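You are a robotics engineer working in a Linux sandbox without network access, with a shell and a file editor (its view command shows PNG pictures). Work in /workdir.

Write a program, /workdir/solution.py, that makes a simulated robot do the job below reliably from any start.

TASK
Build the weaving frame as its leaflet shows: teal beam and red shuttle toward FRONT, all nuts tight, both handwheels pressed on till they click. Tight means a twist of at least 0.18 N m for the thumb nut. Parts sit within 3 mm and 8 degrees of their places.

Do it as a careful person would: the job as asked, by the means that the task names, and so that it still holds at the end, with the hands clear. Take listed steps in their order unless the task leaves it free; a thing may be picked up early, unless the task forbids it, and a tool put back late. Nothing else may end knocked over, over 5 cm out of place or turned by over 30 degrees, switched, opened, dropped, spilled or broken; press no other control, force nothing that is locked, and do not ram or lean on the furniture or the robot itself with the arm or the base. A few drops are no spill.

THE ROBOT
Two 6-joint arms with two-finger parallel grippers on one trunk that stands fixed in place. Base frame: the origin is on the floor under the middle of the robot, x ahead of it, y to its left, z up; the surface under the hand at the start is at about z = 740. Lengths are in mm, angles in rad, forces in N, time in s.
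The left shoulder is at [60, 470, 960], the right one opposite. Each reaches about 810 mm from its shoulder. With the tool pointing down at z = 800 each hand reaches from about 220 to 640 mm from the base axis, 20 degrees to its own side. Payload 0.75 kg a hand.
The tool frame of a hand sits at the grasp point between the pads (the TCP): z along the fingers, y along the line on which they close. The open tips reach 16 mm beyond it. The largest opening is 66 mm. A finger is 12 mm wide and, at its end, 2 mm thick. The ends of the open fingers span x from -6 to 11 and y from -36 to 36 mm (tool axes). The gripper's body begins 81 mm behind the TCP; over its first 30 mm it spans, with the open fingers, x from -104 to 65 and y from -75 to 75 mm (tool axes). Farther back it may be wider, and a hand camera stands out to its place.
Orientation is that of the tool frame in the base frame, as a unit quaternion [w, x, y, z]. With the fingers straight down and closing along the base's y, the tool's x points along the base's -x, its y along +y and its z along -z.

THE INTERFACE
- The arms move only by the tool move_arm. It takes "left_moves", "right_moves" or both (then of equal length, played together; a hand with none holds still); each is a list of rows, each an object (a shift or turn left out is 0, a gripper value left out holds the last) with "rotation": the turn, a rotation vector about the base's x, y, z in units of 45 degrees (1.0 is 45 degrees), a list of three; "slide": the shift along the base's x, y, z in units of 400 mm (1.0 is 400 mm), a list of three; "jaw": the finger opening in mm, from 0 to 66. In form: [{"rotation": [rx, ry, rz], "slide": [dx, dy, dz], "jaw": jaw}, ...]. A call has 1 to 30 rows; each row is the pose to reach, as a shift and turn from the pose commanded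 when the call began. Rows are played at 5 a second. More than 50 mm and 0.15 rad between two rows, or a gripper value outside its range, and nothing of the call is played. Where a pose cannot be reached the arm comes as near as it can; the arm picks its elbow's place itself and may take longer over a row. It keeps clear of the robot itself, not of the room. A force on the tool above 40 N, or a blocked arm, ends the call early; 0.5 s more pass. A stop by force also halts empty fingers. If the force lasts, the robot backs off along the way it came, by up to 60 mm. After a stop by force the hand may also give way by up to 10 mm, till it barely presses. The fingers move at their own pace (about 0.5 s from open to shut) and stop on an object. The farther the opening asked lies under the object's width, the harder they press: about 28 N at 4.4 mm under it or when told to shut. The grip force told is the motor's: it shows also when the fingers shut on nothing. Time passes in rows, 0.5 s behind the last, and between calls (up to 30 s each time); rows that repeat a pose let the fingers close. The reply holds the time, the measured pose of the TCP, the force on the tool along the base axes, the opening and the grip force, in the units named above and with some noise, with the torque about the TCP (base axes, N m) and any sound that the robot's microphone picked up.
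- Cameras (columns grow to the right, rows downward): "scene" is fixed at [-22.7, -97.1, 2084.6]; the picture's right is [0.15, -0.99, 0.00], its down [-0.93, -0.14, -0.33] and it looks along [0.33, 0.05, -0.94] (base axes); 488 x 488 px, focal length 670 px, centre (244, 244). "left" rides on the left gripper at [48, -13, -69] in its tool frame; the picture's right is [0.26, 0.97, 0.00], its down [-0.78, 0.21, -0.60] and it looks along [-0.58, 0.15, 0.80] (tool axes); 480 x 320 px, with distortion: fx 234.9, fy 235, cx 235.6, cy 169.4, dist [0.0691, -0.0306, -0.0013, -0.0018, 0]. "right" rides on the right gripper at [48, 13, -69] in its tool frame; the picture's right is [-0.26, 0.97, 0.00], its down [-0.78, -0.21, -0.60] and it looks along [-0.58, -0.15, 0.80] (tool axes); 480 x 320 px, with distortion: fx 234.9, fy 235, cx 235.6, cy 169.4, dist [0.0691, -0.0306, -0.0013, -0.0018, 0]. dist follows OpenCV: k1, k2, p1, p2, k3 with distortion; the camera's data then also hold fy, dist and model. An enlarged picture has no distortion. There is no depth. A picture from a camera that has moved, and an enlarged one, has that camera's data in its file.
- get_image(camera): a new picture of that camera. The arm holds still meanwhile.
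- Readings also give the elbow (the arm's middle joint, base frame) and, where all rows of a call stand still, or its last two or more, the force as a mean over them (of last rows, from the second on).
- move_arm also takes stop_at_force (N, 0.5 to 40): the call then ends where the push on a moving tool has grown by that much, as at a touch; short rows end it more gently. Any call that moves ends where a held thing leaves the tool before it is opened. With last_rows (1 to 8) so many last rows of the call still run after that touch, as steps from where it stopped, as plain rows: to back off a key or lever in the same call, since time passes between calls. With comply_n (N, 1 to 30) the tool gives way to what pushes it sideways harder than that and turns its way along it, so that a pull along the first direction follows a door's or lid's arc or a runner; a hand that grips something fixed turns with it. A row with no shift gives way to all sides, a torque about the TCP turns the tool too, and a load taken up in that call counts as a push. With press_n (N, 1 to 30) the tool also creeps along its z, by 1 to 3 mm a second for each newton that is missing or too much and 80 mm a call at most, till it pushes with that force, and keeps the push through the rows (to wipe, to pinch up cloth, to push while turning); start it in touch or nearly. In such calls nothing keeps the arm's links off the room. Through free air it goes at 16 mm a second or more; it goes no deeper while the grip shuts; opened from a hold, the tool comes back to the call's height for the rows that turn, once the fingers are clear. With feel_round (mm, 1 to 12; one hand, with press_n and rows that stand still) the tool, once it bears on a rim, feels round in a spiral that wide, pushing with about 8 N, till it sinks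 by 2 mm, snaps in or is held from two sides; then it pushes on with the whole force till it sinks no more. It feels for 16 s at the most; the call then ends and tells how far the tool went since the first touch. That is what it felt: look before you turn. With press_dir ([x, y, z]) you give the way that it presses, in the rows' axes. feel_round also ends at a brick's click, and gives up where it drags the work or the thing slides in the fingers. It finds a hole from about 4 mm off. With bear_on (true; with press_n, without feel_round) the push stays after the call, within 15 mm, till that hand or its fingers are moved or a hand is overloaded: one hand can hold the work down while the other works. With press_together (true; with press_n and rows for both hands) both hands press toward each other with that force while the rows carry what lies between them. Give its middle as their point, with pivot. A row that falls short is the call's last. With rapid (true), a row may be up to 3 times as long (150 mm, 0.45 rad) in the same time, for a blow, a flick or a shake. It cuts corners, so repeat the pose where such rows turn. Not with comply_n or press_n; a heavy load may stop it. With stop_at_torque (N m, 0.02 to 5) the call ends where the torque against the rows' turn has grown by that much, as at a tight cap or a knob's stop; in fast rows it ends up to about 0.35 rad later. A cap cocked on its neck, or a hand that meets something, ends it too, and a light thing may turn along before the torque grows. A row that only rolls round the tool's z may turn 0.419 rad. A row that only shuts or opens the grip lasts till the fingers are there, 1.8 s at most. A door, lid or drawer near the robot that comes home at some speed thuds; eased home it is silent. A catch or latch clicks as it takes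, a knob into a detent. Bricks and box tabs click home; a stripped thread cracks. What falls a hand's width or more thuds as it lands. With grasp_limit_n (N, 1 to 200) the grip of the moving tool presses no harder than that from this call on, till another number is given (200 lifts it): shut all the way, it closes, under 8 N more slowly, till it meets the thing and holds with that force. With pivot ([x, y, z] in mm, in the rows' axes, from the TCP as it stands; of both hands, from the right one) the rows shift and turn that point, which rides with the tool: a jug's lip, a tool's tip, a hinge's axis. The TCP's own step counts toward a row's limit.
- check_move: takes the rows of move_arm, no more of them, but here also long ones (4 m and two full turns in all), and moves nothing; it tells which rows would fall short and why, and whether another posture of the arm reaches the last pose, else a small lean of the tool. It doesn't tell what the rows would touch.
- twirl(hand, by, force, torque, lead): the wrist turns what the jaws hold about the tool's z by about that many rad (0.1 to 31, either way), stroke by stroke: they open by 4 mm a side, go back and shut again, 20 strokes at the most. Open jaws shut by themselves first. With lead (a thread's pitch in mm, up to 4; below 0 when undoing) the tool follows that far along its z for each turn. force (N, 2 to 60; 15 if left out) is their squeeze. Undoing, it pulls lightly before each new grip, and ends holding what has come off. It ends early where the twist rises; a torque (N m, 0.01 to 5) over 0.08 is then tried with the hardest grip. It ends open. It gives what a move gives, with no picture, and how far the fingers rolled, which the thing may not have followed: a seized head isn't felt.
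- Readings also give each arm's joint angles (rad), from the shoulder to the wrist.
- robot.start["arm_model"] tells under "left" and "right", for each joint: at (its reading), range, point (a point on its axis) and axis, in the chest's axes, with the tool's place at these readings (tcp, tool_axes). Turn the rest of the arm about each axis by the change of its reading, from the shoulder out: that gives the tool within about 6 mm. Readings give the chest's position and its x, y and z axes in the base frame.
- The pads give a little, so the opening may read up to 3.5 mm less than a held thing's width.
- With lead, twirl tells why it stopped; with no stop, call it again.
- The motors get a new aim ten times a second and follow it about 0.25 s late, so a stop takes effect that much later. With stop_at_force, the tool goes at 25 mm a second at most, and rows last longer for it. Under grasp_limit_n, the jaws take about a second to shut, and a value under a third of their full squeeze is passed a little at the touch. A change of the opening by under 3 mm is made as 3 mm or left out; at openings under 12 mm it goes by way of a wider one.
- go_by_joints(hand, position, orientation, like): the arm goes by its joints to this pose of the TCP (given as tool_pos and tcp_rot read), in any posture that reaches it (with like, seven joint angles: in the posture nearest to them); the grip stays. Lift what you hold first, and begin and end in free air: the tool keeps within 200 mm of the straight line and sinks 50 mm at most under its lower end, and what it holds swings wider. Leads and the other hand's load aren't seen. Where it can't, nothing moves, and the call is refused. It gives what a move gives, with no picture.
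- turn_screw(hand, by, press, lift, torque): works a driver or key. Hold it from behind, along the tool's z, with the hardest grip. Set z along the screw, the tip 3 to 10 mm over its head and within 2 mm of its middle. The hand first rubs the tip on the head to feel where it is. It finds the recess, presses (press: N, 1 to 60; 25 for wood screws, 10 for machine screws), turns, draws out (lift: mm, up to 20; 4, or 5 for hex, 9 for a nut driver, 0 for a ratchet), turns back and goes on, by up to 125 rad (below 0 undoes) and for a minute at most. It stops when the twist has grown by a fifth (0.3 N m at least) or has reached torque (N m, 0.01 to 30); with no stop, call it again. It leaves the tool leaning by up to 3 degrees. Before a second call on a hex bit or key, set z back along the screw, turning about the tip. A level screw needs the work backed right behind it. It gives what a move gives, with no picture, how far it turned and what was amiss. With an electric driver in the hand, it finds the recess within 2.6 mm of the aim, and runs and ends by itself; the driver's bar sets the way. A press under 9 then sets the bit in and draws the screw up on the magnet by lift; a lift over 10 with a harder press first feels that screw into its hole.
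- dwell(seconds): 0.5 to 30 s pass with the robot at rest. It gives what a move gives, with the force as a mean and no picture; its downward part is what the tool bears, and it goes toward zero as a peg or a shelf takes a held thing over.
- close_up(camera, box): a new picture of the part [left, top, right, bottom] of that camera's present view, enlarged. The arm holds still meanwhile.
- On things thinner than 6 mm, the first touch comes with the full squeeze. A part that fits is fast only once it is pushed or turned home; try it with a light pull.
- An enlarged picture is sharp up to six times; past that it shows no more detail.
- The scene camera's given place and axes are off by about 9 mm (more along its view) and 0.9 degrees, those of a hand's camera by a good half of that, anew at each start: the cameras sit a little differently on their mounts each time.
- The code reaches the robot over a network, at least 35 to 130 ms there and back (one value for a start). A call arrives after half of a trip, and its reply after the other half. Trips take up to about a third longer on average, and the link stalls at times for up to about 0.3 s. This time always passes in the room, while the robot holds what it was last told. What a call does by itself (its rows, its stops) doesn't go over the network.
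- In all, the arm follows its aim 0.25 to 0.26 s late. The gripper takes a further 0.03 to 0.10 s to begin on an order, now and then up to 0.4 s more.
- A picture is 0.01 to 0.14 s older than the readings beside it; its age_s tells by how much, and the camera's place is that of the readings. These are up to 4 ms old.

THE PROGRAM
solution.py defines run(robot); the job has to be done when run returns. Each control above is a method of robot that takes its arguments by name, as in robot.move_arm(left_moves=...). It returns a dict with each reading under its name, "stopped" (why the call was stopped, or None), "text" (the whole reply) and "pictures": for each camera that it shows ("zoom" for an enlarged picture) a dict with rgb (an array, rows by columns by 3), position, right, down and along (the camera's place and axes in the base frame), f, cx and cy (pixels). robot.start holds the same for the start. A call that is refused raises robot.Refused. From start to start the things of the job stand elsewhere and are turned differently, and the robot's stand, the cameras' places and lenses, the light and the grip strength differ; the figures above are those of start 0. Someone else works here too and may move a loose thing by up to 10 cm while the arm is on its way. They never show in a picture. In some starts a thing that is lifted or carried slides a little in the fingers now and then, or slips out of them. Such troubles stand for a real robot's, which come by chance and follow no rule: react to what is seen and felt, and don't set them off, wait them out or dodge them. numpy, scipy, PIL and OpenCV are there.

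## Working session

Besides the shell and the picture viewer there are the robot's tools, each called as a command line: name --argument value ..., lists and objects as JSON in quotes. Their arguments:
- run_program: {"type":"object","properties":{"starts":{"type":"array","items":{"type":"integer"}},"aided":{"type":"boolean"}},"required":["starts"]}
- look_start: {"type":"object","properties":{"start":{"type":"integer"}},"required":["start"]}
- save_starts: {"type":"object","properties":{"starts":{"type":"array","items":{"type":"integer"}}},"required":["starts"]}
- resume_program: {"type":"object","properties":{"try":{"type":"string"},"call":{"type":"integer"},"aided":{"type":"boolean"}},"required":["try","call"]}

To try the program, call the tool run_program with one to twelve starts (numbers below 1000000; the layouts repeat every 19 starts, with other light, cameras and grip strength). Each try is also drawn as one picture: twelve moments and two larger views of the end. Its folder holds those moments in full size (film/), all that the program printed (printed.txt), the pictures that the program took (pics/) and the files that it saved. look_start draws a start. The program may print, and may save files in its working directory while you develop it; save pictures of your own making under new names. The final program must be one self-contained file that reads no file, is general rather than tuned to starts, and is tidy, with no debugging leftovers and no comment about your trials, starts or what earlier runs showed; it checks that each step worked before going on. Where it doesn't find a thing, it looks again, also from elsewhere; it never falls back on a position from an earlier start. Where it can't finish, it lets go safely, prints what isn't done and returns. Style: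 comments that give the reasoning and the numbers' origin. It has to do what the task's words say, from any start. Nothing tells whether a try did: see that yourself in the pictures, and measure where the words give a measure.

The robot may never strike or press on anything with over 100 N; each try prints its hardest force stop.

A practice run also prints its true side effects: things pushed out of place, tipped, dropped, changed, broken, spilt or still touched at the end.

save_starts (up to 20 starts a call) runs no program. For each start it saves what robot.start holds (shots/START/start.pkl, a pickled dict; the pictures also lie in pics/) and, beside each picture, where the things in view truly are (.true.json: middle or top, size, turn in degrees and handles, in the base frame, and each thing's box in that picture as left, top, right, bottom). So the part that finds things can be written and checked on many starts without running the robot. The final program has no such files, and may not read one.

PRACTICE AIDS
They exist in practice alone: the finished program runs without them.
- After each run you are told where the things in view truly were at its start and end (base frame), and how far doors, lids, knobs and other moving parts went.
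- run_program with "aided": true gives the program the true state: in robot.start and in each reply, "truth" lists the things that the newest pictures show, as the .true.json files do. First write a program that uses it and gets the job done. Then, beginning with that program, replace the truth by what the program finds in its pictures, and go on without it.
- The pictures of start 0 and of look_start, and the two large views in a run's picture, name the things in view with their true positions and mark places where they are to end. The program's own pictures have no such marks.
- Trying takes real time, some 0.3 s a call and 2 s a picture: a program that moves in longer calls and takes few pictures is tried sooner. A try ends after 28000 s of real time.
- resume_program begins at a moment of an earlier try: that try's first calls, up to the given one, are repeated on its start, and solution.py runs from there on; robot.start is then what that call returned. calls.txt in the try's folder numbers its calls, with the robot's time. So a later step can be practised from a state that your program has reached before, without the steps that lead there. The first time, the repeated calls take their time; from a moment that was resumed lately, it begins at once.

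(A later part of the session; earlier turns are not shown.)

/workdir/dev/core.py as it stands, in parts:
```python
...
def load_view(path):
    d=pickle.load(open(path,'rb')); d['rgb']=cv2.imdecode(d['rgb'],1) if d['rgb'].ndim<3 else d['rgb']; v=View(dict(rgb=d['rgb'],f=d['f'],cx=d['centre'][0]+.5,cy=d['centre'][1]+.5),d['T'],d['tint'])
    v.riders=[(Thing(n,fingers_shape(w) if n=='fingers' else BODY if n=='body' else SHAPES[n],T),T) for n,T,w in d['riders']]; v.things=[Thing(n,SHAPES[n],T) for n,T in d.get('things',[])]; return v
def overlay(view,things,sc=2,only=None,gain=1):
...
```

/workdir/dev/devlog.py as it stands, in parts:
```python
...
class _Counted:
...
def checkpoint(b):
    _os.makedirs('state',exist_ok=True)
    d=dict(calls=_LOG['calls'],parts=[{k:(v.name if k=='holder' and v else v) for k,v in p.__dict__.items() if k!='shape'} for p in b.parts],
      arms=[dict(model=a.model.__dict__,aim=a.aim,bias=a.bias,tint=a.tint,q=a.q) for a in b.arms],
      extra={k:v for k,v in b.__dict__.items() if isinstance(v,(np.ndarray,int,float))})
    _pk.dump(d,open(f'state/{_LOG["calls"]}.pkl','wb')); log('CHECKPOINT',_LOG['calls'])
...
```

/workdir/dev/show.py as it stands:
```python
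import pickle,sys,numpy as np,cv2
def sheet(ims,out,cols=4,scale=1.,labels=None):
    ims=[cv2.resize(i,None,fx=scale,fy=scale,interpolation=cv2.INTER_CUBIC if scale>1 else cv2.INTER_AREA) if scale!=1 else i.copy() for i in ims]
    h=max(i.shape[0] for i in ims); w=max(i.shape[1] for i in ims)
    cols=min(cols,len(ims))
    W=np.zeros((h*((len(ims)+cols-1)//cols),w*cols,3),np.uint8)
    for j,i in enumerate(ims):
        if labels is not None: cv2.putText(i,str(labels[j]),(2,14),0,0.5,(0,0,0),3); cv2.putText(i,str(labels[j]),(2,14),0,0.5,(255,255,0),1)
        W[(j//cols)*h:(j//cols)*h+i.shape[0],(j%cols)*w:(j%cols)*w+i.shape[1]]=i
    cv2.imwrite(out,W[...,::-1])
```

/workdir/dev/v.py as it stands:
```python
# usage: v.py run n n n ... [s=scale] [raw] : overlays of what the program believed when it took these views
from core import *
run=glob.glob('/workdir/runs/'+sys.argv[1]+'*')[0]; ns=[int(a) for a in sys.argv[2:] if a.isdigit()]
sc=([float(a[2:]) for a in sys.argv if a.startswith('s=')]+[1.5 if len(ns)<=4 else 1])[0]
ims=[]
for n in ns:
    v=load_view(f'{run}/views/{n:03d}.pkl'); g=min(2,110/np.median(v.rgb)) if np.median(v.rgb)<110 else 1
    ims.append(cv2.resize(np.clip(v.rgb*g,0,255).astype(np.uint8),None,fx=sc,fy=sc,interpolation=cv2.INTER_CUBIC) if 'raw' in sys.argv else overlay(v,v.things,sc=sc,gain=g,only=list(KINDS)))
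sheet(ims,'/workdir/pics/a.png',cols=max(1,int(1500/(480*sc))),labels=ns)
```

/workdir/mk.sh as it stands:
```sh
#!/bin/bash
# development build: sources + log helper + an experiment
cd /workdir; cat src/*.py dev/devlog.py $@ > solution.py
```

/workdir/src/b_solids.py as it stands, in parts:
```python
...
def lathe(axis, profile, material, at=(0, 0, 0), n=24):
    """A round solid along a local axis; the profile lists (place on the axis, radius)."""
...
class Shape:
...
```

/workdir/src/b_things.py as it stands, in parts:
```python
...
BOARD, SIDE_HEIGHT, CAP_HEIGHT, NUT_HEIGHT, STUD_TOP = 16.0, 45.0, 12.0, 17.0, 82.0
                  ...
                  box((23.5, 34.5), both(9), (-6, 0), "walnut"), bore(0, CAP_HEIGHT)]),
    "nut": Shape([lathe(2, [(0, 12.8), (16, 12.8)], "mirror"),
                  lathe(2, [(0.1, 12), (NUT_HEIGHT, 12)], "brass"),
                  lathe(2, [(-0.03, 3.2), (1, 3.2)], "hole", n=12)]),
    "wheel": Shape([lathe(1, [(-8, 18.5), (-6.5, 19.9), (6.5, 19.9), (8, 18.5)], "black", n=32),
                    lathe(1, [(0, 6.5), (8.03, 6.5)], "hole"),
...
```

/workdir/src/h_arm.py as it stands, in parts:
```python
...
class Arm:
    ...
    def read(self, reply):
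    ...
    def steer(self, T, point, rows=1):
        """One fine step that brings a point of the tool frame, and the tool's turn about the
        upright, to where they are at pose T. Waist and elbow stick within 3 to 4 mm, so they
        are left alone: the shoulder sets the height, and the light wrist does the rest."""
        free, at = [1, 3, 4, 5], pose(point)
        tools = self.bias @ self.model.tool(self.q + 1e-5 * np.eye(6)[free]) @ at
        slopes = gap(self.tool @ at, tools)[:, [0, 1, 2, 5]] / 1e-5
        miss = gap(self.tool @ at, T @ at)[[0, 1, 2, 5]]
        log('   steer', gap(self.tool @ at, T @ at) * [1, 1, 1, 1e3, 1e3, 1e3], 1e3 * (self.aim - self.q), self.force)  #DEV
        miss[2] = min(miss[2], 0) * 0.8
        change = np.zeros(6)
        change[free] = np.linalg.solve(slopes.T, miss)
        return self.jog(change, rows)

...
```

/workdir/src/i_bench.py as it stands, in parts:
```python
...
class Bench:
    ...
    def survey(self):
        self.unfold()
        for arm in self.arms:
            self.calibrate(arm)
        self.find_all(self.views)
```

```bash
cd /workdir && python3 - <<'E'
import re
p='src/b_things.py'; s=open(p).read()
old=s[s.index('    "nut": Shape('):s.index('    "wheel": Shape(')]
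new='''    "nut": Shape([lathe(2, [(4, 12.75), (15.8, 12.75)], "mirror"),
                  lathe(2, [(4.1, 11.8), (NUT_HEIGHT, 11.8)], "brass"),
                  lathe(2, [(0, 8), (4, 8)], "mirror", n=12),
                  lathe(2, [(-0.03, 3.2), (1, 3.2)], "hole", n=12)]),
'''
open(p,'w').write(s.replace(old,new))
p='src/h_arm.py'; s=open(p).read()
s=s.replace("""        miss[2] = min(miss[2], 0) * 0.8
""","""        miss[2] = min(miss[2], 0)
        miss *= (0.7, 0.7, 0.8, 0.7)  # the wrist creeps on, so a full step would overshoot
""")
open(p,'w').write(s)
E
cd dev; python3 v.py 021_start0 18 raw; python3 - <<'E'
from core import *
ims=[]
for path in ['/workdir/runs/021_start0/views/018.pkl']+[f'/workdir/runs/019_start8/views/{n:03d}.pkl' for n in (7,9,10)]:
    v=load_view(path); ims.append(overlay(v,v.things,sc=1.5,only=['nut']))
sheet(ims,'/workdir/pics/a.png',cols=2)
E
```

```text
(no output)
```

View /workdir/pics/a.png

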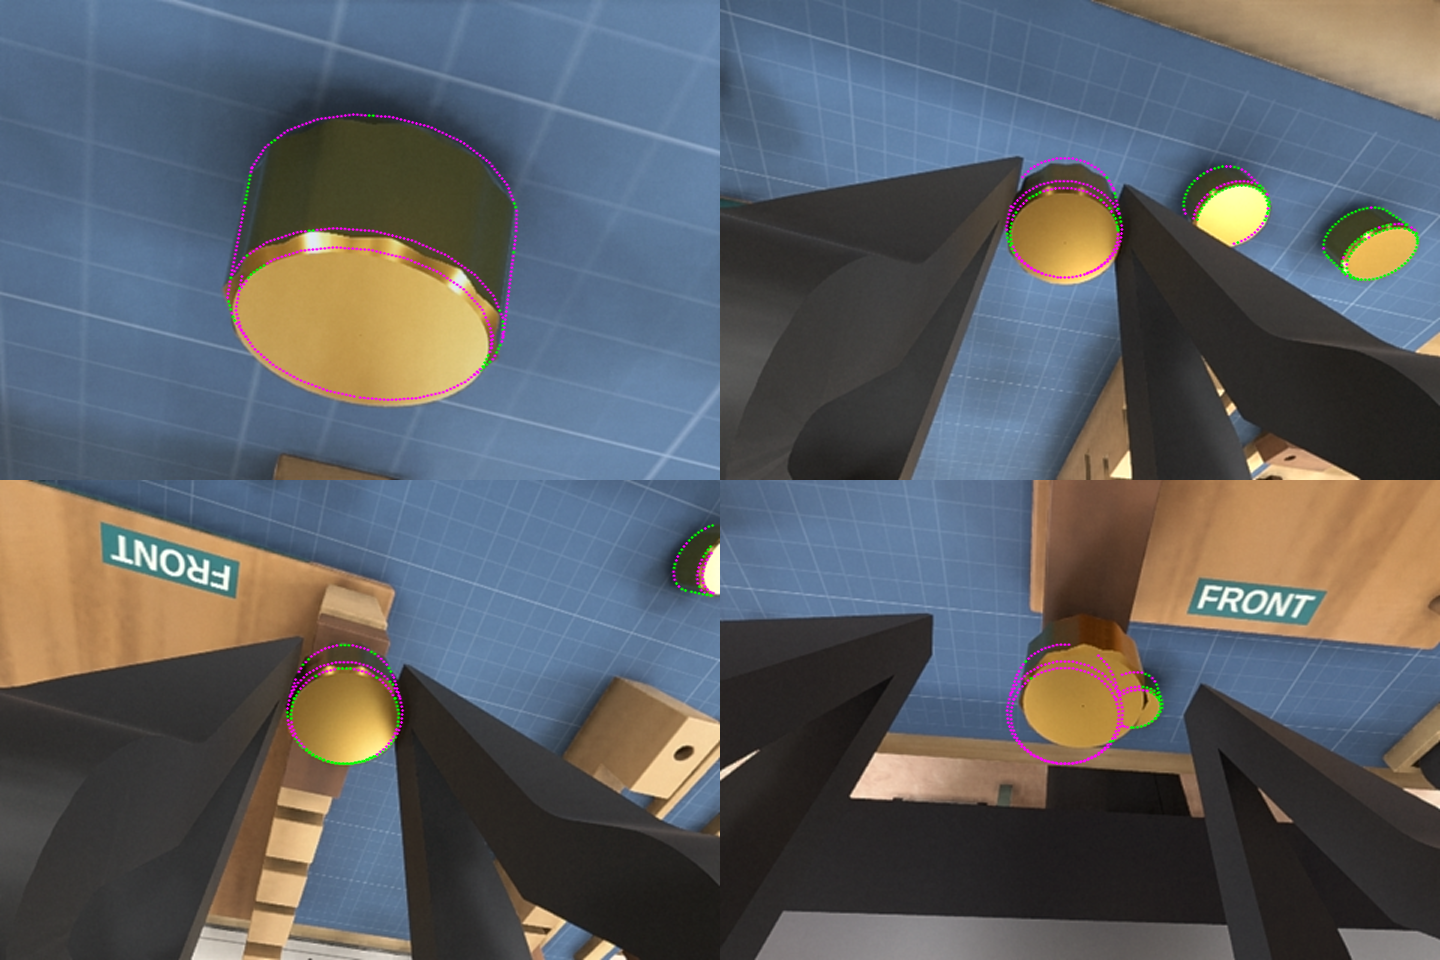

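```bash
cd /workdir && cat > dev/e22.py <<'E'
def run(robot):
    b=Bench(_Counted(robot)); _LOG['bench']=b
    b.survey(); checkpoint(b)
E
./mk.sh dev/e22.py
```

```text
(no output)
```

run_program --starts '[20,21,22,23,24,25,28,29]'

```text
start 20: the program ran to its end; ended at 59 s after 44 calls; force stops 0; side effects: none; picture: runs/023_start20/film.png
truly, at the start (base frame, mm): frame base middle [534.0, -102.0, 790.0], turned 5.0 degrees; frame side middle [520.0, 75.0, 771.0], turned -91.0 degrees; frame side middle [520.0, 137.0, 771.0], turned -89.0 degrees; teal cloth beam middle [507.0, -332.0, 771.0], turned 0.0 degrees; cream warp beam middle [573.0, -332.0, 771.0], turned 0.0 degrees; bearing cap middle [380.0, 290.0, 754.0], turned 29.0 degrees; bearing cap middle [510.0, 196.0, 760.0], turned -24.0 degrees; bearing cap middle [585.0, 289.0, 751.0], turned 166.0 degrees; bearing cap middle [648.0, 196.0, 755.0], turned 75.0 degrees; heddle middle [628.0, -325.0, 796.0], turned -90.0 degrees; shed stick middle [452.0, -325.0, 773.0], turned -90.0 degrees; red stick shuttle middle [405.0, -325.0, 773.0], turned -90.0 degrees; handwheel middle [346.0, -230.0, 772.0], turned -161.0 degrees; handwheel middle [346.0, -300.0, 772.0], turned -161.0 degrees; thumb nut middle [355.0, 190.0, 757.0], turned -90.0 degrees; thumb nut middle [355.0, 128.0, 757.0], turned -90.0 degrees
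truly, at the end (base frame, mm): frame base middle [534.0, -102.0, 790.0], turned 5.0 degrees; frame side middle [520.0, 75.0, 771.0], turned -91.0 degrees; frame side middle [520.0, 137.0, 771.0], turned -89.0 degrees; teal cloth beam middle [507.0, -332.0, 771.0], turned 0.0 degrees; cream warp beam middle [573.0, -332.0, 771.0], turned 0.0 degrees; bearing cap middle [380.0, 290.0, 754.0], turned 29.0 degrees; bearing cap middle [510.0, 196.0, 760.0], turned -24.0 degrees; bearing cap middle [585.0, 289.0, 751.0], turned 166.0 degrees; bearing cap middle [648.0, 196.0, 755.0], turned 75.0 degrees; heddle middle [628.0, -325.0, 796.0], turned -90.0 degrees; shed stick middle [452.0, -325.0, 773.0], turned -90.0 degrees; red stick shuttle middle [405.0, -325.0, 773.0], turned -90.0 degrees; handwheel middle [346.0, -230.0, 772.0], turned -161.0 degrees; handwheel middle [346.0, -300.0, 772.0], turned -161.0 degrees; thumb nut middle [355.0, 190.0, 757.0], turned -90.0 degrees; thumb nut middle [355.0, 128.0, 757.0], turned -90.0 degrees

start 21: the program ran to its end; ended at 57 s after 44 calls; force stops 0; side effects: none; picture: runs/023_start21/film.png
truly, at the start (base frame, mm): frame base middle [465.0, -30.0, 790.0], turned -90.0 degrees; frame side middle [470.0, 125.0, 771.0], turned -91.0 degrees; frame side middle [470.0, 187.0, 771.0], turned -89.0 degrees; teal cloth beam middle [457.0, -282.0, 771.0], turned 0.0 degrees; cream warp beam middle [523.0, -282.0, 771.0], turned 0.0 degrees; bearing cap middle [361.0, 225.0, 756.0], turned -96.0 degrees; bearing cap middle [460.0, 250.0, 760.0], turned -23.0 degrees; bearing cap middle [321.0, 301.0, 756.0], turned 165.0 degrees; bearing cap middle [566.0, 316.0, 759.0], turned 114.0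 degrees; heddle middle [578.0, -275.0, 796.0], turned -90.0 degrees; shed stick middle [402.0, -275.0, 773.0], turned -90.0 degrees; red stick shuttle middle [355.0, -275.0, 773.0], turned -90.0 degrees; handwheel middle [296.0, -180.0, 772.0], turned -161.0 degrees; handwheel middle [296.0, -250.0, 772.0], turned -161.0 degrees; thumb nut middle [305.0, 240.0, 757.0], turned -90.0 degrees; thumb nut middle [305.0, 178.0, 757.0], turned -90.0 degrees
truly, at the end (base frame, mm): frame base middle [465.0, -30.0, 790.0], turned -90.0 degrees; frame side middle [470.0, 125.0, 771.0], turned -91.0 degrees; frame side middle [470.0, 187.0, 771.0], turned -89.0 degrees; teal cloth beam middle [457.0, -282.0, 771.0], turned 0.0 degrees; cream warp beam middle [523.0, -282.0, 771.0], turned 0.0 degrees; bearing cap middle [361.0, 225.0, 756.0], turned -96.0 degrees; bearing cap middle [460.0, 250.0, 760.0], turned -23.0 degrees; bearing cap middle [321.0, 301.0, 756.0], turned 165.0 degrees; bearing cap middle [566.0, 316.0, 759.0], turned 114.0 degrees; heddle middle [578.0, -275.0, 796.0], turned -90.0 degrees; shed stick middle [402.0, -275.0, 773.0], turned -90.0 degrees; red stick shuttle middle [355.0, -275.0, 773.0], turned -90.0 degrees; handwheel middle [296.0, -180.0, 772.0], turned -161.0 degrees; handwheel middle [296.0, -250.0, 772.0], turned -161.0 degrees; thumb nut middle [305.0, 240.0, 757.0], turned -90.0 degrees; thumb nut middle [305.0, 178.0, 757.0], turned -90.0 degrees

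start 22: the program ran to its end; ended at 59 s after 44 calls; force stops 0; side effects: none; picture: runs/023_start22/film.png
truly, at the start (base frame, mm): frame base middle [515.0, -30.0, 790.0], turned -90.0 degrees; frame side middle [520.0, 125.0, 771.0], turned -91.0 degrees; frame side middle [520.0, 187.0, 771.0], turned -89.0 degrees; teal cloth beam middle [507.0, -282.0, 771.0], turned 0.0 degrees; cream warp beam middle [573.0, -282.0, 771.0], turned 0.0 degrees; bearing cap middle [378.0, 342.0, 751.0], turned -151.0 degrees; bearing cap middle [544.0, 244.0, 760.0], turned 17.0 degrees; bearing cap middle [391.0, 282.0, 756.0], turned -104.0 degrees; bearing cap middle [651.0, 244.0, 752.0], turned 120.0 degrees; heddle middle [628.0, -275.0, 796.0], turned -90.0 degrees; shed stick middle [452.0, -275.0, 773.0], turned -90.0 degrees; red stick shuttle middle [405.0, -275.0, 773.0], turned -90.0 degrees; handwheel middle [346.0, -180.0, 772.0], turned -161.0 degrees; handwheel middle [346.0, -250.0, 772.0], turned -161.0 degrees; thumb nut middle [355.0, 240.0, 757.0], turned -90.0 degrees; thumb nut middle [354.0, 193.0, 757.0], turned -90.0 degrees
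truly, at the end (base frame, mm): frame base middle [515.0, -30.0, 790.0], turned -90.0 degrees; frame side middle [520.0, 125.0, 771.0], turned -91.0 degrees; frame side middle [520.0, 187.0, 771.0], turned -89.0 degrees; teal cloth beam middle [507.0, -282.0, 771.0], turned 0.0 degrees; cream warp beam middle [573.0, -282.0, 771.0], turned 0.0 degrees; bearing cap middle [378.0, 342.0, 751.0], turned -151.0 degrees; bearing cap middle [544.0, 244.0, 760.0], turned 17.0 degrees; bearing cap middle [391.0, 282.0, 756.0], turned -104.0 degrees; bearing cap middle [651.0, 244.0, 752.0], turned 120.0 degrees; heddle middle [628.0, -275.0, 796.0], turned -90.0 degrees; shed stick middle [452.0, -275.0, 773.0], turned -90.0 degrees; red stick shuttle middle [405.0, -275.0, 773.0], turned -90.0 degrees; handwheel middle [346.0, -180.0, 772.0], turned -161.0 degrees; handwheel middle [346.0, -250.0, 772.0], turned -161.0 degrees; thumb nut middle [355.0, 240.0, 757.0], turned -90.0 degrees; thumb nut middle [354.0, 193.0, 757.0], turned -90.0 degrees

start 23: the program ran to its end; ended at 75 s after 46 calls; force stops 0; side effects: none; picture: runs/023_start23/film.png
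truly, at the start (base frame, mm): frame base middle [415.0, -80.0, 790.0], turned -90.0 degrees; frame side middle [500.0, 177.0, 771.0], turned -87.0 degrees; frame side middle [420.0, 137.0, 771.0], turned -89.0 degrees; teal cloth beam middle [407.0, -332.0, 771.0], turned 0.0 degrees; cream warp beam middle [473.0, -332.0, 771.0], turned 0.0 degrees; bearing cap middle [260.0, 315.0, 750.0], turned 141.0 degrees; bearing cap middle [351.0, 215.0, 756.0], turned -88.0 degrees; bearing cap middle [376.0, 276.0, 754.0], turned 174.0 degrees; bearing cap middle [542.0, 263.0, 757.0], turned 25.0 degrees; heddle middle [528.0, -325.0, 796.0], turned -90.0 degrees; shed stick middle [352.0, -325.0, 773.0], turned -90.0 degrees; red stick shuttle middle [305.0, -325.0, 773.0], turned -90.0 degrees; handwheel middle [246.0, -230.0, 772.0], turned -161.0 degrees; handwheel middle [246.0, -300.0, 772.0], turned -161.0 degrees; thumb nut middle [274.0, 201.0, 757.0], turned 126.0 degrees; thumb nut middle [255.0, 128.0, 757.0], turned -90.0 degrees
truly, at the end (base frame, mm): frame base middle [415.0, -80.0, 790.0], turned -90.0 degrees; frame side middle [500.0, 177.0, 771.0], turned -87.0 degrees; frame side middle [420.0, 137.0, 771.0], turned -89.0 degrees; teal cloth beam middle [407.0, -332.0, 771.0], turned 0.0 degrees; cream warp beam middle [473.0, -332.0, 771.0], turned 0.0 degrees; bearing cap middle [260.0, 315.0, 750.0], turned 141.0 degrees; bearing cap middle [351.0, 215.0, 756.0], turned -88.0 degrees; bearing cap middle [376.0, 276.0, 754.0], turned 174.0 degrees; bearing cap middle [542.0, 263.0, 757.0], turned 25.0 degrees; heddle middle [528.0, -325.0, 796.0], turned -90.0 degrees; shed stick middle [352.0, -325.0, 773.0], turned -90.0 degrees; red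 stick shuttle middle [305.0, -325.0, 773.0], turned -90.0 degrees; handwheel middle [246.0, -230.0, 772.0], turned -161.0 degrees; handwheel middle [246.0, -300.0, 772.0], turned -161.0 degrees; thumb nut middle [274.0, 201.0, 757.0], turned 126.0 degrees; thumb nut middle [255.0, 128.0, 757.0], turned -90.0 degrees

start 24: the program ran to its end; ended at 57 s after 44 calls; force stops 0; side effects: none; picture: runs/023_start24/film.png
truly, at the start (base frame, mm): frame base middle [515.0, 20.0, 790.0], turned -90.0 degrees; frame side middle [520.0, 175.0, 771.0], turned -91.0 degrees; frame side middle [520.0, 237.0, 771.0], turned -89.0 degrees; teal cloth beam middle [507.0, -232.0, 771.0], turned 0.0 degrees; cream warp beam middle [573.0, -232.0, 771.0], turned 0.0 degrees; bearing cap middle [379.0, 399.0, 752.0], turned -1.0 degrees; bearing cap middle [480.0, 372.0, 759.0], turned 132.0 degrees; bearing cap middle [604.0, 391.0, 750.0], turned -94.0 degrees; bearing cap middle [676.0, 301.0, 750.0], turned 11.0 degrees; heddle middle [628.0, -225.0, 796.0], turned -90.0 degrees; shed stick middle [452.0, -225.0, 773.0], turned -90.0 degrees; red stick shuttle middle [405.0, -225.0, 773.0], turned -90.0 degrees; handwheel middle [346.0, -130.0, 772.0], turned -161.0 degrees; handwheel middle [346.0, -200.0, 772.0], turned -161.0 degrees; thumb nut middle [355.0, 290.0, 757.0], turned -90.0 degrees; thumb nut middle [355.0, 240.0, 757.0], turned -135.0 degrees
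truly, at the end (base frame, mm): frame base middle [515.0, 20.0, 790.0], turned -90.0 degrees; frame side middle [520.0, 175.0, 771.0], turned -91.0 degrees; frame side middle [520.0, 237.0, 771.0], turned -89.0 degrees; teal cloth beam middle [507.0, -232.0, 771.0], turned 0.0 degrees; cream warp beam middle [573.0, -232.0, 771.0], turned 0.0 degrees; bearing cap middle [379.0, 399.0, 752.0], turned -1.0 degrees; bearing cap middle [480.0, 372.0, 759.0], turned 132.0 degrees; bearing cap middle [604.0, 391.0, 750.0], turned -94.0 degrees; bearing cap middle [676.0, 301.0, 750.0], turned 11.0 degrees; heddle middle [628.0, -225.0, 796.0], turned -90.0 degrees; shed stick middle [452.0, -225.0, 773.0], turned -90.0 degrees; red stick shuttle middle [405.0, -225.0, 773.0], turned -90.0 degrees; handwheel middle [346.0, -130.0, 772.0], turned -161.0 degrees; handwheel middle [346.0, -200.0, 772.0], turned -161.0 degrees; thumb nut middle [355.0, 290.0, 757.0], turned -90.0 degrees; thumb nut middle [355.0, 240.0, 757.0], turned -135.0 degrees

start 25: the program ran to its end; ended at 56 s after 44 calls; force stops 0; side effects: none; picture: runs/023_start25/film.png
truly, at the start (base frame, mm): frame base middle [515.0, -80.0, 790.0], turned -90.0 degrees; frame side middle [505.0, 43.0, 771.0], turned -85.0 degrees; frame side middle [520.0, 137.0, 771.0], turned -89.0 degrees; teal cloth beam middle [507.0, -332.0, 771.0], turned 0.0 degrees; cream warp beam middle [573.0, -332.0, 771.0], turned 0.0 degrees; bearing cap middle [358.0, 299.0, 747.0], turned 88.0 degrees; bearing cap middle [504.0, 223.0, 756.0], turned -86.0 degrees; bearing cap middle [490.0, 306.0, 750.0], turned 115.0 degrees; bearing cap middle [611.0, 227.0, 760.0], turned 0.0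 degrees; heddle middle [628.0, -325.0, 796.0], turned -90.0 degrees; shed stick middle [452.0, -325.0, 773.0], turned -90.0 degrees; red stick shuttle middle [405.0, -325.0, 773.0], turned -90.0 degrees; handwheel middle [346.0, -230.0, 772.0], turned -161.0 degrees; handwheel middle [346.0, -300.0, 772.0], turned -161.0 degrees; thumb nut middle [364.0, 197.0, 757.0], turned -124.0 degrees; thumb nut middle [355.0, 128.0, 757.0], turned -90.0 degrees
truly, at the end (base frame, mm): frame base middle [515.0, -80.0, 790.0], turned -90.0 degrees; frame side middle [505.0, 43.0, 771.0], turned -85.0 degrees; frame side middle [520.0, 137.0, 771.0], turned -89.0 degrees; teal cloth beam middle [507.0, -332.0, 771.0], turned 0.0 degrees; cream warp beam middle [573.0, -332.0, 771.0], turned 0.0 degrees; bearing cap middle [358.0, 299.0, 747.0], turned 88.0 degrees; bearing cap middle [504.0, 223.0, 756.0], turned -86.0 degrees; bearing cap middle [490.0, 306.0, 750.0], turned 115.0 degrees; bearing cap middle [611.0, 227.0, 760.0], turned 0.0 degrees; heddle middle [628.0, -325.0, 796.0], turned -90.0 degrees; shed stick middle [452.0, -325.0, 773.0], turned -90.0 degrees; red stick shuttle middle [405.0, -325.0, 773.0], turned -90.0 degrees; handwheel middle [346.0, -230.0, 772.0], turned -161.0 degrees; thumb nut middle [364.0, 197.0, 757.0], turned -124.0 degrees; thumb nut middle [355.0, 128.0, 757.0], turned -90.0 degrees; thumb nut middle [355.0, 66.0, 757.0], turned -90.0 degrees

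start 28: the program ran to its end; ended at 57 s after 44 calls; force stops 0; side effects: none; picture: runs/023_start28/film.png
truly, at the start (base frame, mm): frame base middle [500.0, 31.0, 790.0], turned 180.0 degrees; frame side middle [470.0, 185.0, 771.0], turned -92.0 degrees; frame side middle [471.0, 247.0, 771.0], turned -90.0 degrees; teal cloth beam middle [452.0, -222.0, 771.0], turned 0.0 degrees; cream warp beam middle [518.0, -222.0, 771.0], turned 0.0 degrees; bearing cap middle [379.0, 313.0, 760.0], turned -175.0 degrees; bearing cap middle [438.0, 409.0, 747.0], turned -89.0 degrees; bearing cap middle [458.0, 337.0, 760.0], turned -4.0 degrees; bearing cap middle [590.0, 327.0, 759.0], turned 114.0 degrees; heddle middle [573.0, -217.0, 796.0], turned -91.0 degrees; shed stick middle [397.0, -214.0, 773.0], turned -91.0 degrees; red stick shuttle middle [350.0, -214.0, 773.0], turned -91.0 degrees; handwheel middle [292.0, -118.0, 772.0], turned -162.0 degrees; handwheel middle [291.0, -188.0, 772.0], turned -162.0 degrees; thumb nut middle [325.0, 290.0, 757.0], turned 90.0 degrees; thumb nut middle [306.0, 240.0, 757.0], turned -91.0 degrees
truly, at the end (base frame, mm): frame base middle [500.0, 31.0, 790.0], turned 180.0 degrees; frame side middle [470.0, 185.0, 771.0], turned -92.0 degrees; frame side middle [471.0, 247.0, 771.0], turned -90.0 degrees; teal cloth beam middle [452.0, -222.0, 771.0], turned 0.0 degrees; cream warp beam middle [518.0, -222.0, 771.0], turned 0.0 degrees; bearing cap middle [379.0, 313.0, 760.0], turned -175.0 degrees; bearing cap middle [438.0, 409.0, 747.0], turned -89.0 degrees; bearing cap middle [458.0, 337.0, 760.0], turned -4.0 degrees; bearing cap middle [590.0, 327.0, 759.0], turned 114.0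 degrees; heddle middle [573.0, -217.0, 796.0], turned -91.0 degrees; shed stick middle [397.0, -214.0, 773.0], turned -91.0 degrees; red stick shuttle middle [350.0, -214.0, 773.0], turned -91.0 degrees; handwheel middle [292.0, -118.0, 772.0], turned -162.0 degrees; handwheel middle [291.0, -188.0, 772.0], turned -162.0 degrees; thumb nut middle [325.0, 290.0, 757.0], turned 90.0 degrees; thumb nut middle [306.0, 240.0, 757.0], turned -91.0 degrees

start 29: the program ran to its end; ended at 62 s after 46 calls; force stops 0; side effects: none; picture: runs/023_start29/film.png
truly, at the start (base frame, mm): frame base middle [465.0, -80.0, 790.0], turned -90.0 degrees; frame side middle [454.0, 68.0, 771.0], turned 97.0 degrees; frame side middle [470.0, 137.0, 771.0], turned -89.0 degrees; teal cloth beam middle [457.0, -332.0, 771.0], turned 0.0 degrees; cream warp beam middle [523.0, -332.0, 771.0], turned 0.0 degrees; bearing cap middle [487.0, 315.0, 749.0], turned -94.0 degrees; bearing cap middle [340.0, 273.0, 756.0], turned -81.0 degrees; bearing cap middle [528.0, 212.0, 759.0], turned 138.0 degrees; bearing cap middle [601.0, 196.0, 755.0], turned 106.0 degrees; heddle middle [578.0, -325.0, 796.0], turned -90.0 degrees; shed stick middle [402.0, -325.0, 773.0], turned -90.0 degrees; red stick shuttle middle [355.0, -325.0, 773.0], turned -90.0 degrees; handwheel middle [296.0, -230.0, 772.0], turned -161.0 degrees; handwheel middle [296.0, -300.0, 772.0], turned -161.0 degrees; thumb nut middle [309.0, 171.0, 757.0], turned -61.0 degrees; thumb nut middle [305.0, 128.0, 757.0], turned -90.0 degrees
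truly, at the end (base frame, mm): frame base middle [465.0, -80.0, 790.0], turned -90.0 degrees; frame side middle [454.0, 68.0, 771.0], turned 97.0 degrees; frame side middle [470.0, 137.0, 771.0], turned -89.0 degrees; teal cloth beam middle [457.0, -332.0, 771.0], turned 0.0 degrees; cream warp beam middle [523.0, -332.0, 771.0], turned 0.0 degrees; bearing cap middle [487.0, 315.0, 749.0], turned -94.0 degrees; bearing cap middle [340.0, 273.0, 756.0], turned -81.0 degrees; bearing cap middle [528.0, 212.0, 759.0], turned 138.0 degrees; bearing cap middle [601.0, 196.0, 755.0], turned 106.0 degrees; heddle middle [578.0, -325.0, 796.0], turned -90.0 degrees; shed stick middle [402.0, -325.0, 773.0], turned -90.0 degrees; red stick shuttle middle [355.0, -325.0, 773.0], turned -90.0 degrees; handwheel middle [296.0, -230.0, 772.0], turned -161.0 degrees; handwheel middle [296.0, -300.0, 772.0], turned -161.0 degrees; thumb nut middle [309.0, 171.0, 757.0], turned -61.0 degrees; thumb nut middle [305.0, 128.0, 757.0], turned -90.0 degrees
```

```bash
cd /workdir; for s in 20 21 22 23 24 25 28 29; do echo "== $s $(tail -1 runs/023_start$s/log.txt)"; grep found runs/023_start$s/log.txt | grep -E "cap|base" | cut -d']' -f2- | cut -c7-; grep found runs/023_start$s/log.txt | grep -vE "cap|base" | sed -E 's/.*found ([a-z ]+) ([0-9.]+) .*/\2/' | tr '\n' ' '; echo; done
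```

```text
== 20 [44 59s 100] CHECKPOINT 44
 base 0.81 [ 54.6 -21.7  40.7] [ 0. -0.  1.] 95
 cap 0.96 [ 29.8 276.2  10.8] [-0.   -0.07  1.  ] -115
 cap 0.94 [105.  369.    1.7] [0.01 0.11 0.99] 76
 cap 0.89 [-100.1  369.7    4.7] [-0.19  0.36  0.91] -62
 cap 0.71 [168.1 275.9   5.3] [ 0.31 -0.01  0.95] -15
1.0 0.88 0.75 0.86 0.7 0.59 0.77 0.73 0.66 0.85 0.84 0.82 0.79 
== 21 [44 57s 96] CHECKPOINT 44
 base 0.84 [35.1  0.2 40.8] [ 0. -0.  1.] 0
 cap 0.99 [-68.7 255.7   7.2] [ 0.17 -0.03  0.99] 174
 cap 0.96 [ 30.2 280.2  10.7] [-0.02  0.02  1.  ] -113
 cap 0.92 [136.7 346.    9.4] [-0.01  0.12  0.99] 24
 cap 0.89 [-108.1  331.4    7.4] [-0.12 -0.13  0.98] 75
0.93 0.84 0.77 0.89 0.74 0.74 0.82 0.74 0.66 0.83 0.83 0.81 0.77 
== 22 [44 59s 97] CHECKPOINT 44
 base 0.83 [35.   0.2 40.9] [ 0. -0.  1.] 0
 cap 1.01 [ 63.5 273.8  10.5] [ 0.01 -0.08  1.  ] -73
 cap 0.96 [-89.5 312.6   7.1] [ 0.16 -0.04  0.99] 166
 cap 0.92 [171.3 273.8   2.3] [0.15 0.01 0.99] 30
 cap 0.82 [-102.3  372.4    1.2] [0.01 0.11 0.99] 119
0.96 0.93 0.68 0.85 0.67 0.52 0.81 0.75 0.61 0.89 0.81 0.81 0.78 
== 23 [46 75s 117] CHECKPOINT 46
 base 0.83 [35.1  0.1 40.8] [ 0. -0.  1.] 0
 cap 1.01 [-28.7 293.7   7.3] [0.14 0.14 0.98] -178
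 cap 0.91 [162.3 343.6   7.7] [0.16 0.28 0.95] -63
 cap 0.84 [ -4.4 356.4   5.1] [0.   0.32 0.95] 84
 cap 0.83 [-120.3  395.4    1.1] [-0.73  0.68  0.01] -133
0.87 0.74 0.93 0.71 0.63 0.76 0.72 0.72 0.83 0.82 0.79 0.77 0.84 
== 24 [44 57s 93] CHECKPOINT 44
 base 0.84 [35.1  0.2 40.8] [ 0. -0.  1.] 0
 cap 0.97 [195.6 281.6   0.6] [0.95 0.32 0.  ] 107
 cap 0.89 [123.7 370.8   1. ] [0.03 0.2  0.98] 177
 cap 0.88 [-101.   379.2    2.9] [-0.    0.33  0.94] -91
 cap 0.86 [  0.4 352.    9.6] [-0.03  0.13  0.99] 42
0.97 0.92 0.75 0.87 0.67 0.64 0.82 0.71 0.69 0.88 0.86 0.83 0.82 
== 25 [44 55s 99] CHECKPOINT 44
 base 0.81 [35.1  0.1 40.8] [0. 0. 1.] 0
 cap 0.99 [131.4 307.3  10.5] [-0.    0.02  1.  ] -91
 cap 0.91 [ 24.4 303.    7.2] [0.16 0.06 0.99] -176
 cap 0.85 [  9.9 386.2   0.6] [-0.38  0.93 -0.01] -157
 cap 0.77 [-121.6  379.8   -2.2] [-0.17  0.01  0.99] -2
0.79 0.76 0.67 0.9 0.65 0.61 0.69 0.66 0.63 0.84 0.84 0.83 0.82 
== 28 [44 57s 94] CHECKPOINT 44
 base 0.81 [72.2  2.3 41. ] [ 0. -0.  1.] -90
 cap 1.02 [157.8 299.4   9.6] [0.01 0.07 1.  ] 25
 cap 0.98 [ 25.  307.4  11. ] [0.01 0.01 1.  ] -94
 cap 0.8 [-53.4 282.5  10.5] [0.   0.11 0.99] 96
 cap 0.77 [  4.8 378.6  -1.8] [0.17 0.02 0.99] -178
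0.95 0.94 0.54 0.6 0.56 0.71 0.82 0.69 0.6 0.84 0.83 0.82 0.78 
== 29 [46 62s 99] CHECKPOINT 46
 base 0.78 [35.   0.1 41.1] [0. 0. 1.] 0
 cap 0.9 [ 57.  395.8   0.3] [-0.04 -0.02 -1.  ] -122
 cap 0.89 [171.3 276.4   5.5] [0.32 0.01 0.95] 17
 cap 0.86 [ 97.8 292.5  10.6] [0.   0.07 1.  ] 48
 cap 0.85 [-89.7 352.6   8.4] [0.13 0.04 0.99] -172
0.92 0.78 0.71 0.94 0.73 0.65 0.76 0.69 0.68 0.85 0.81 0.78 0.75 
```

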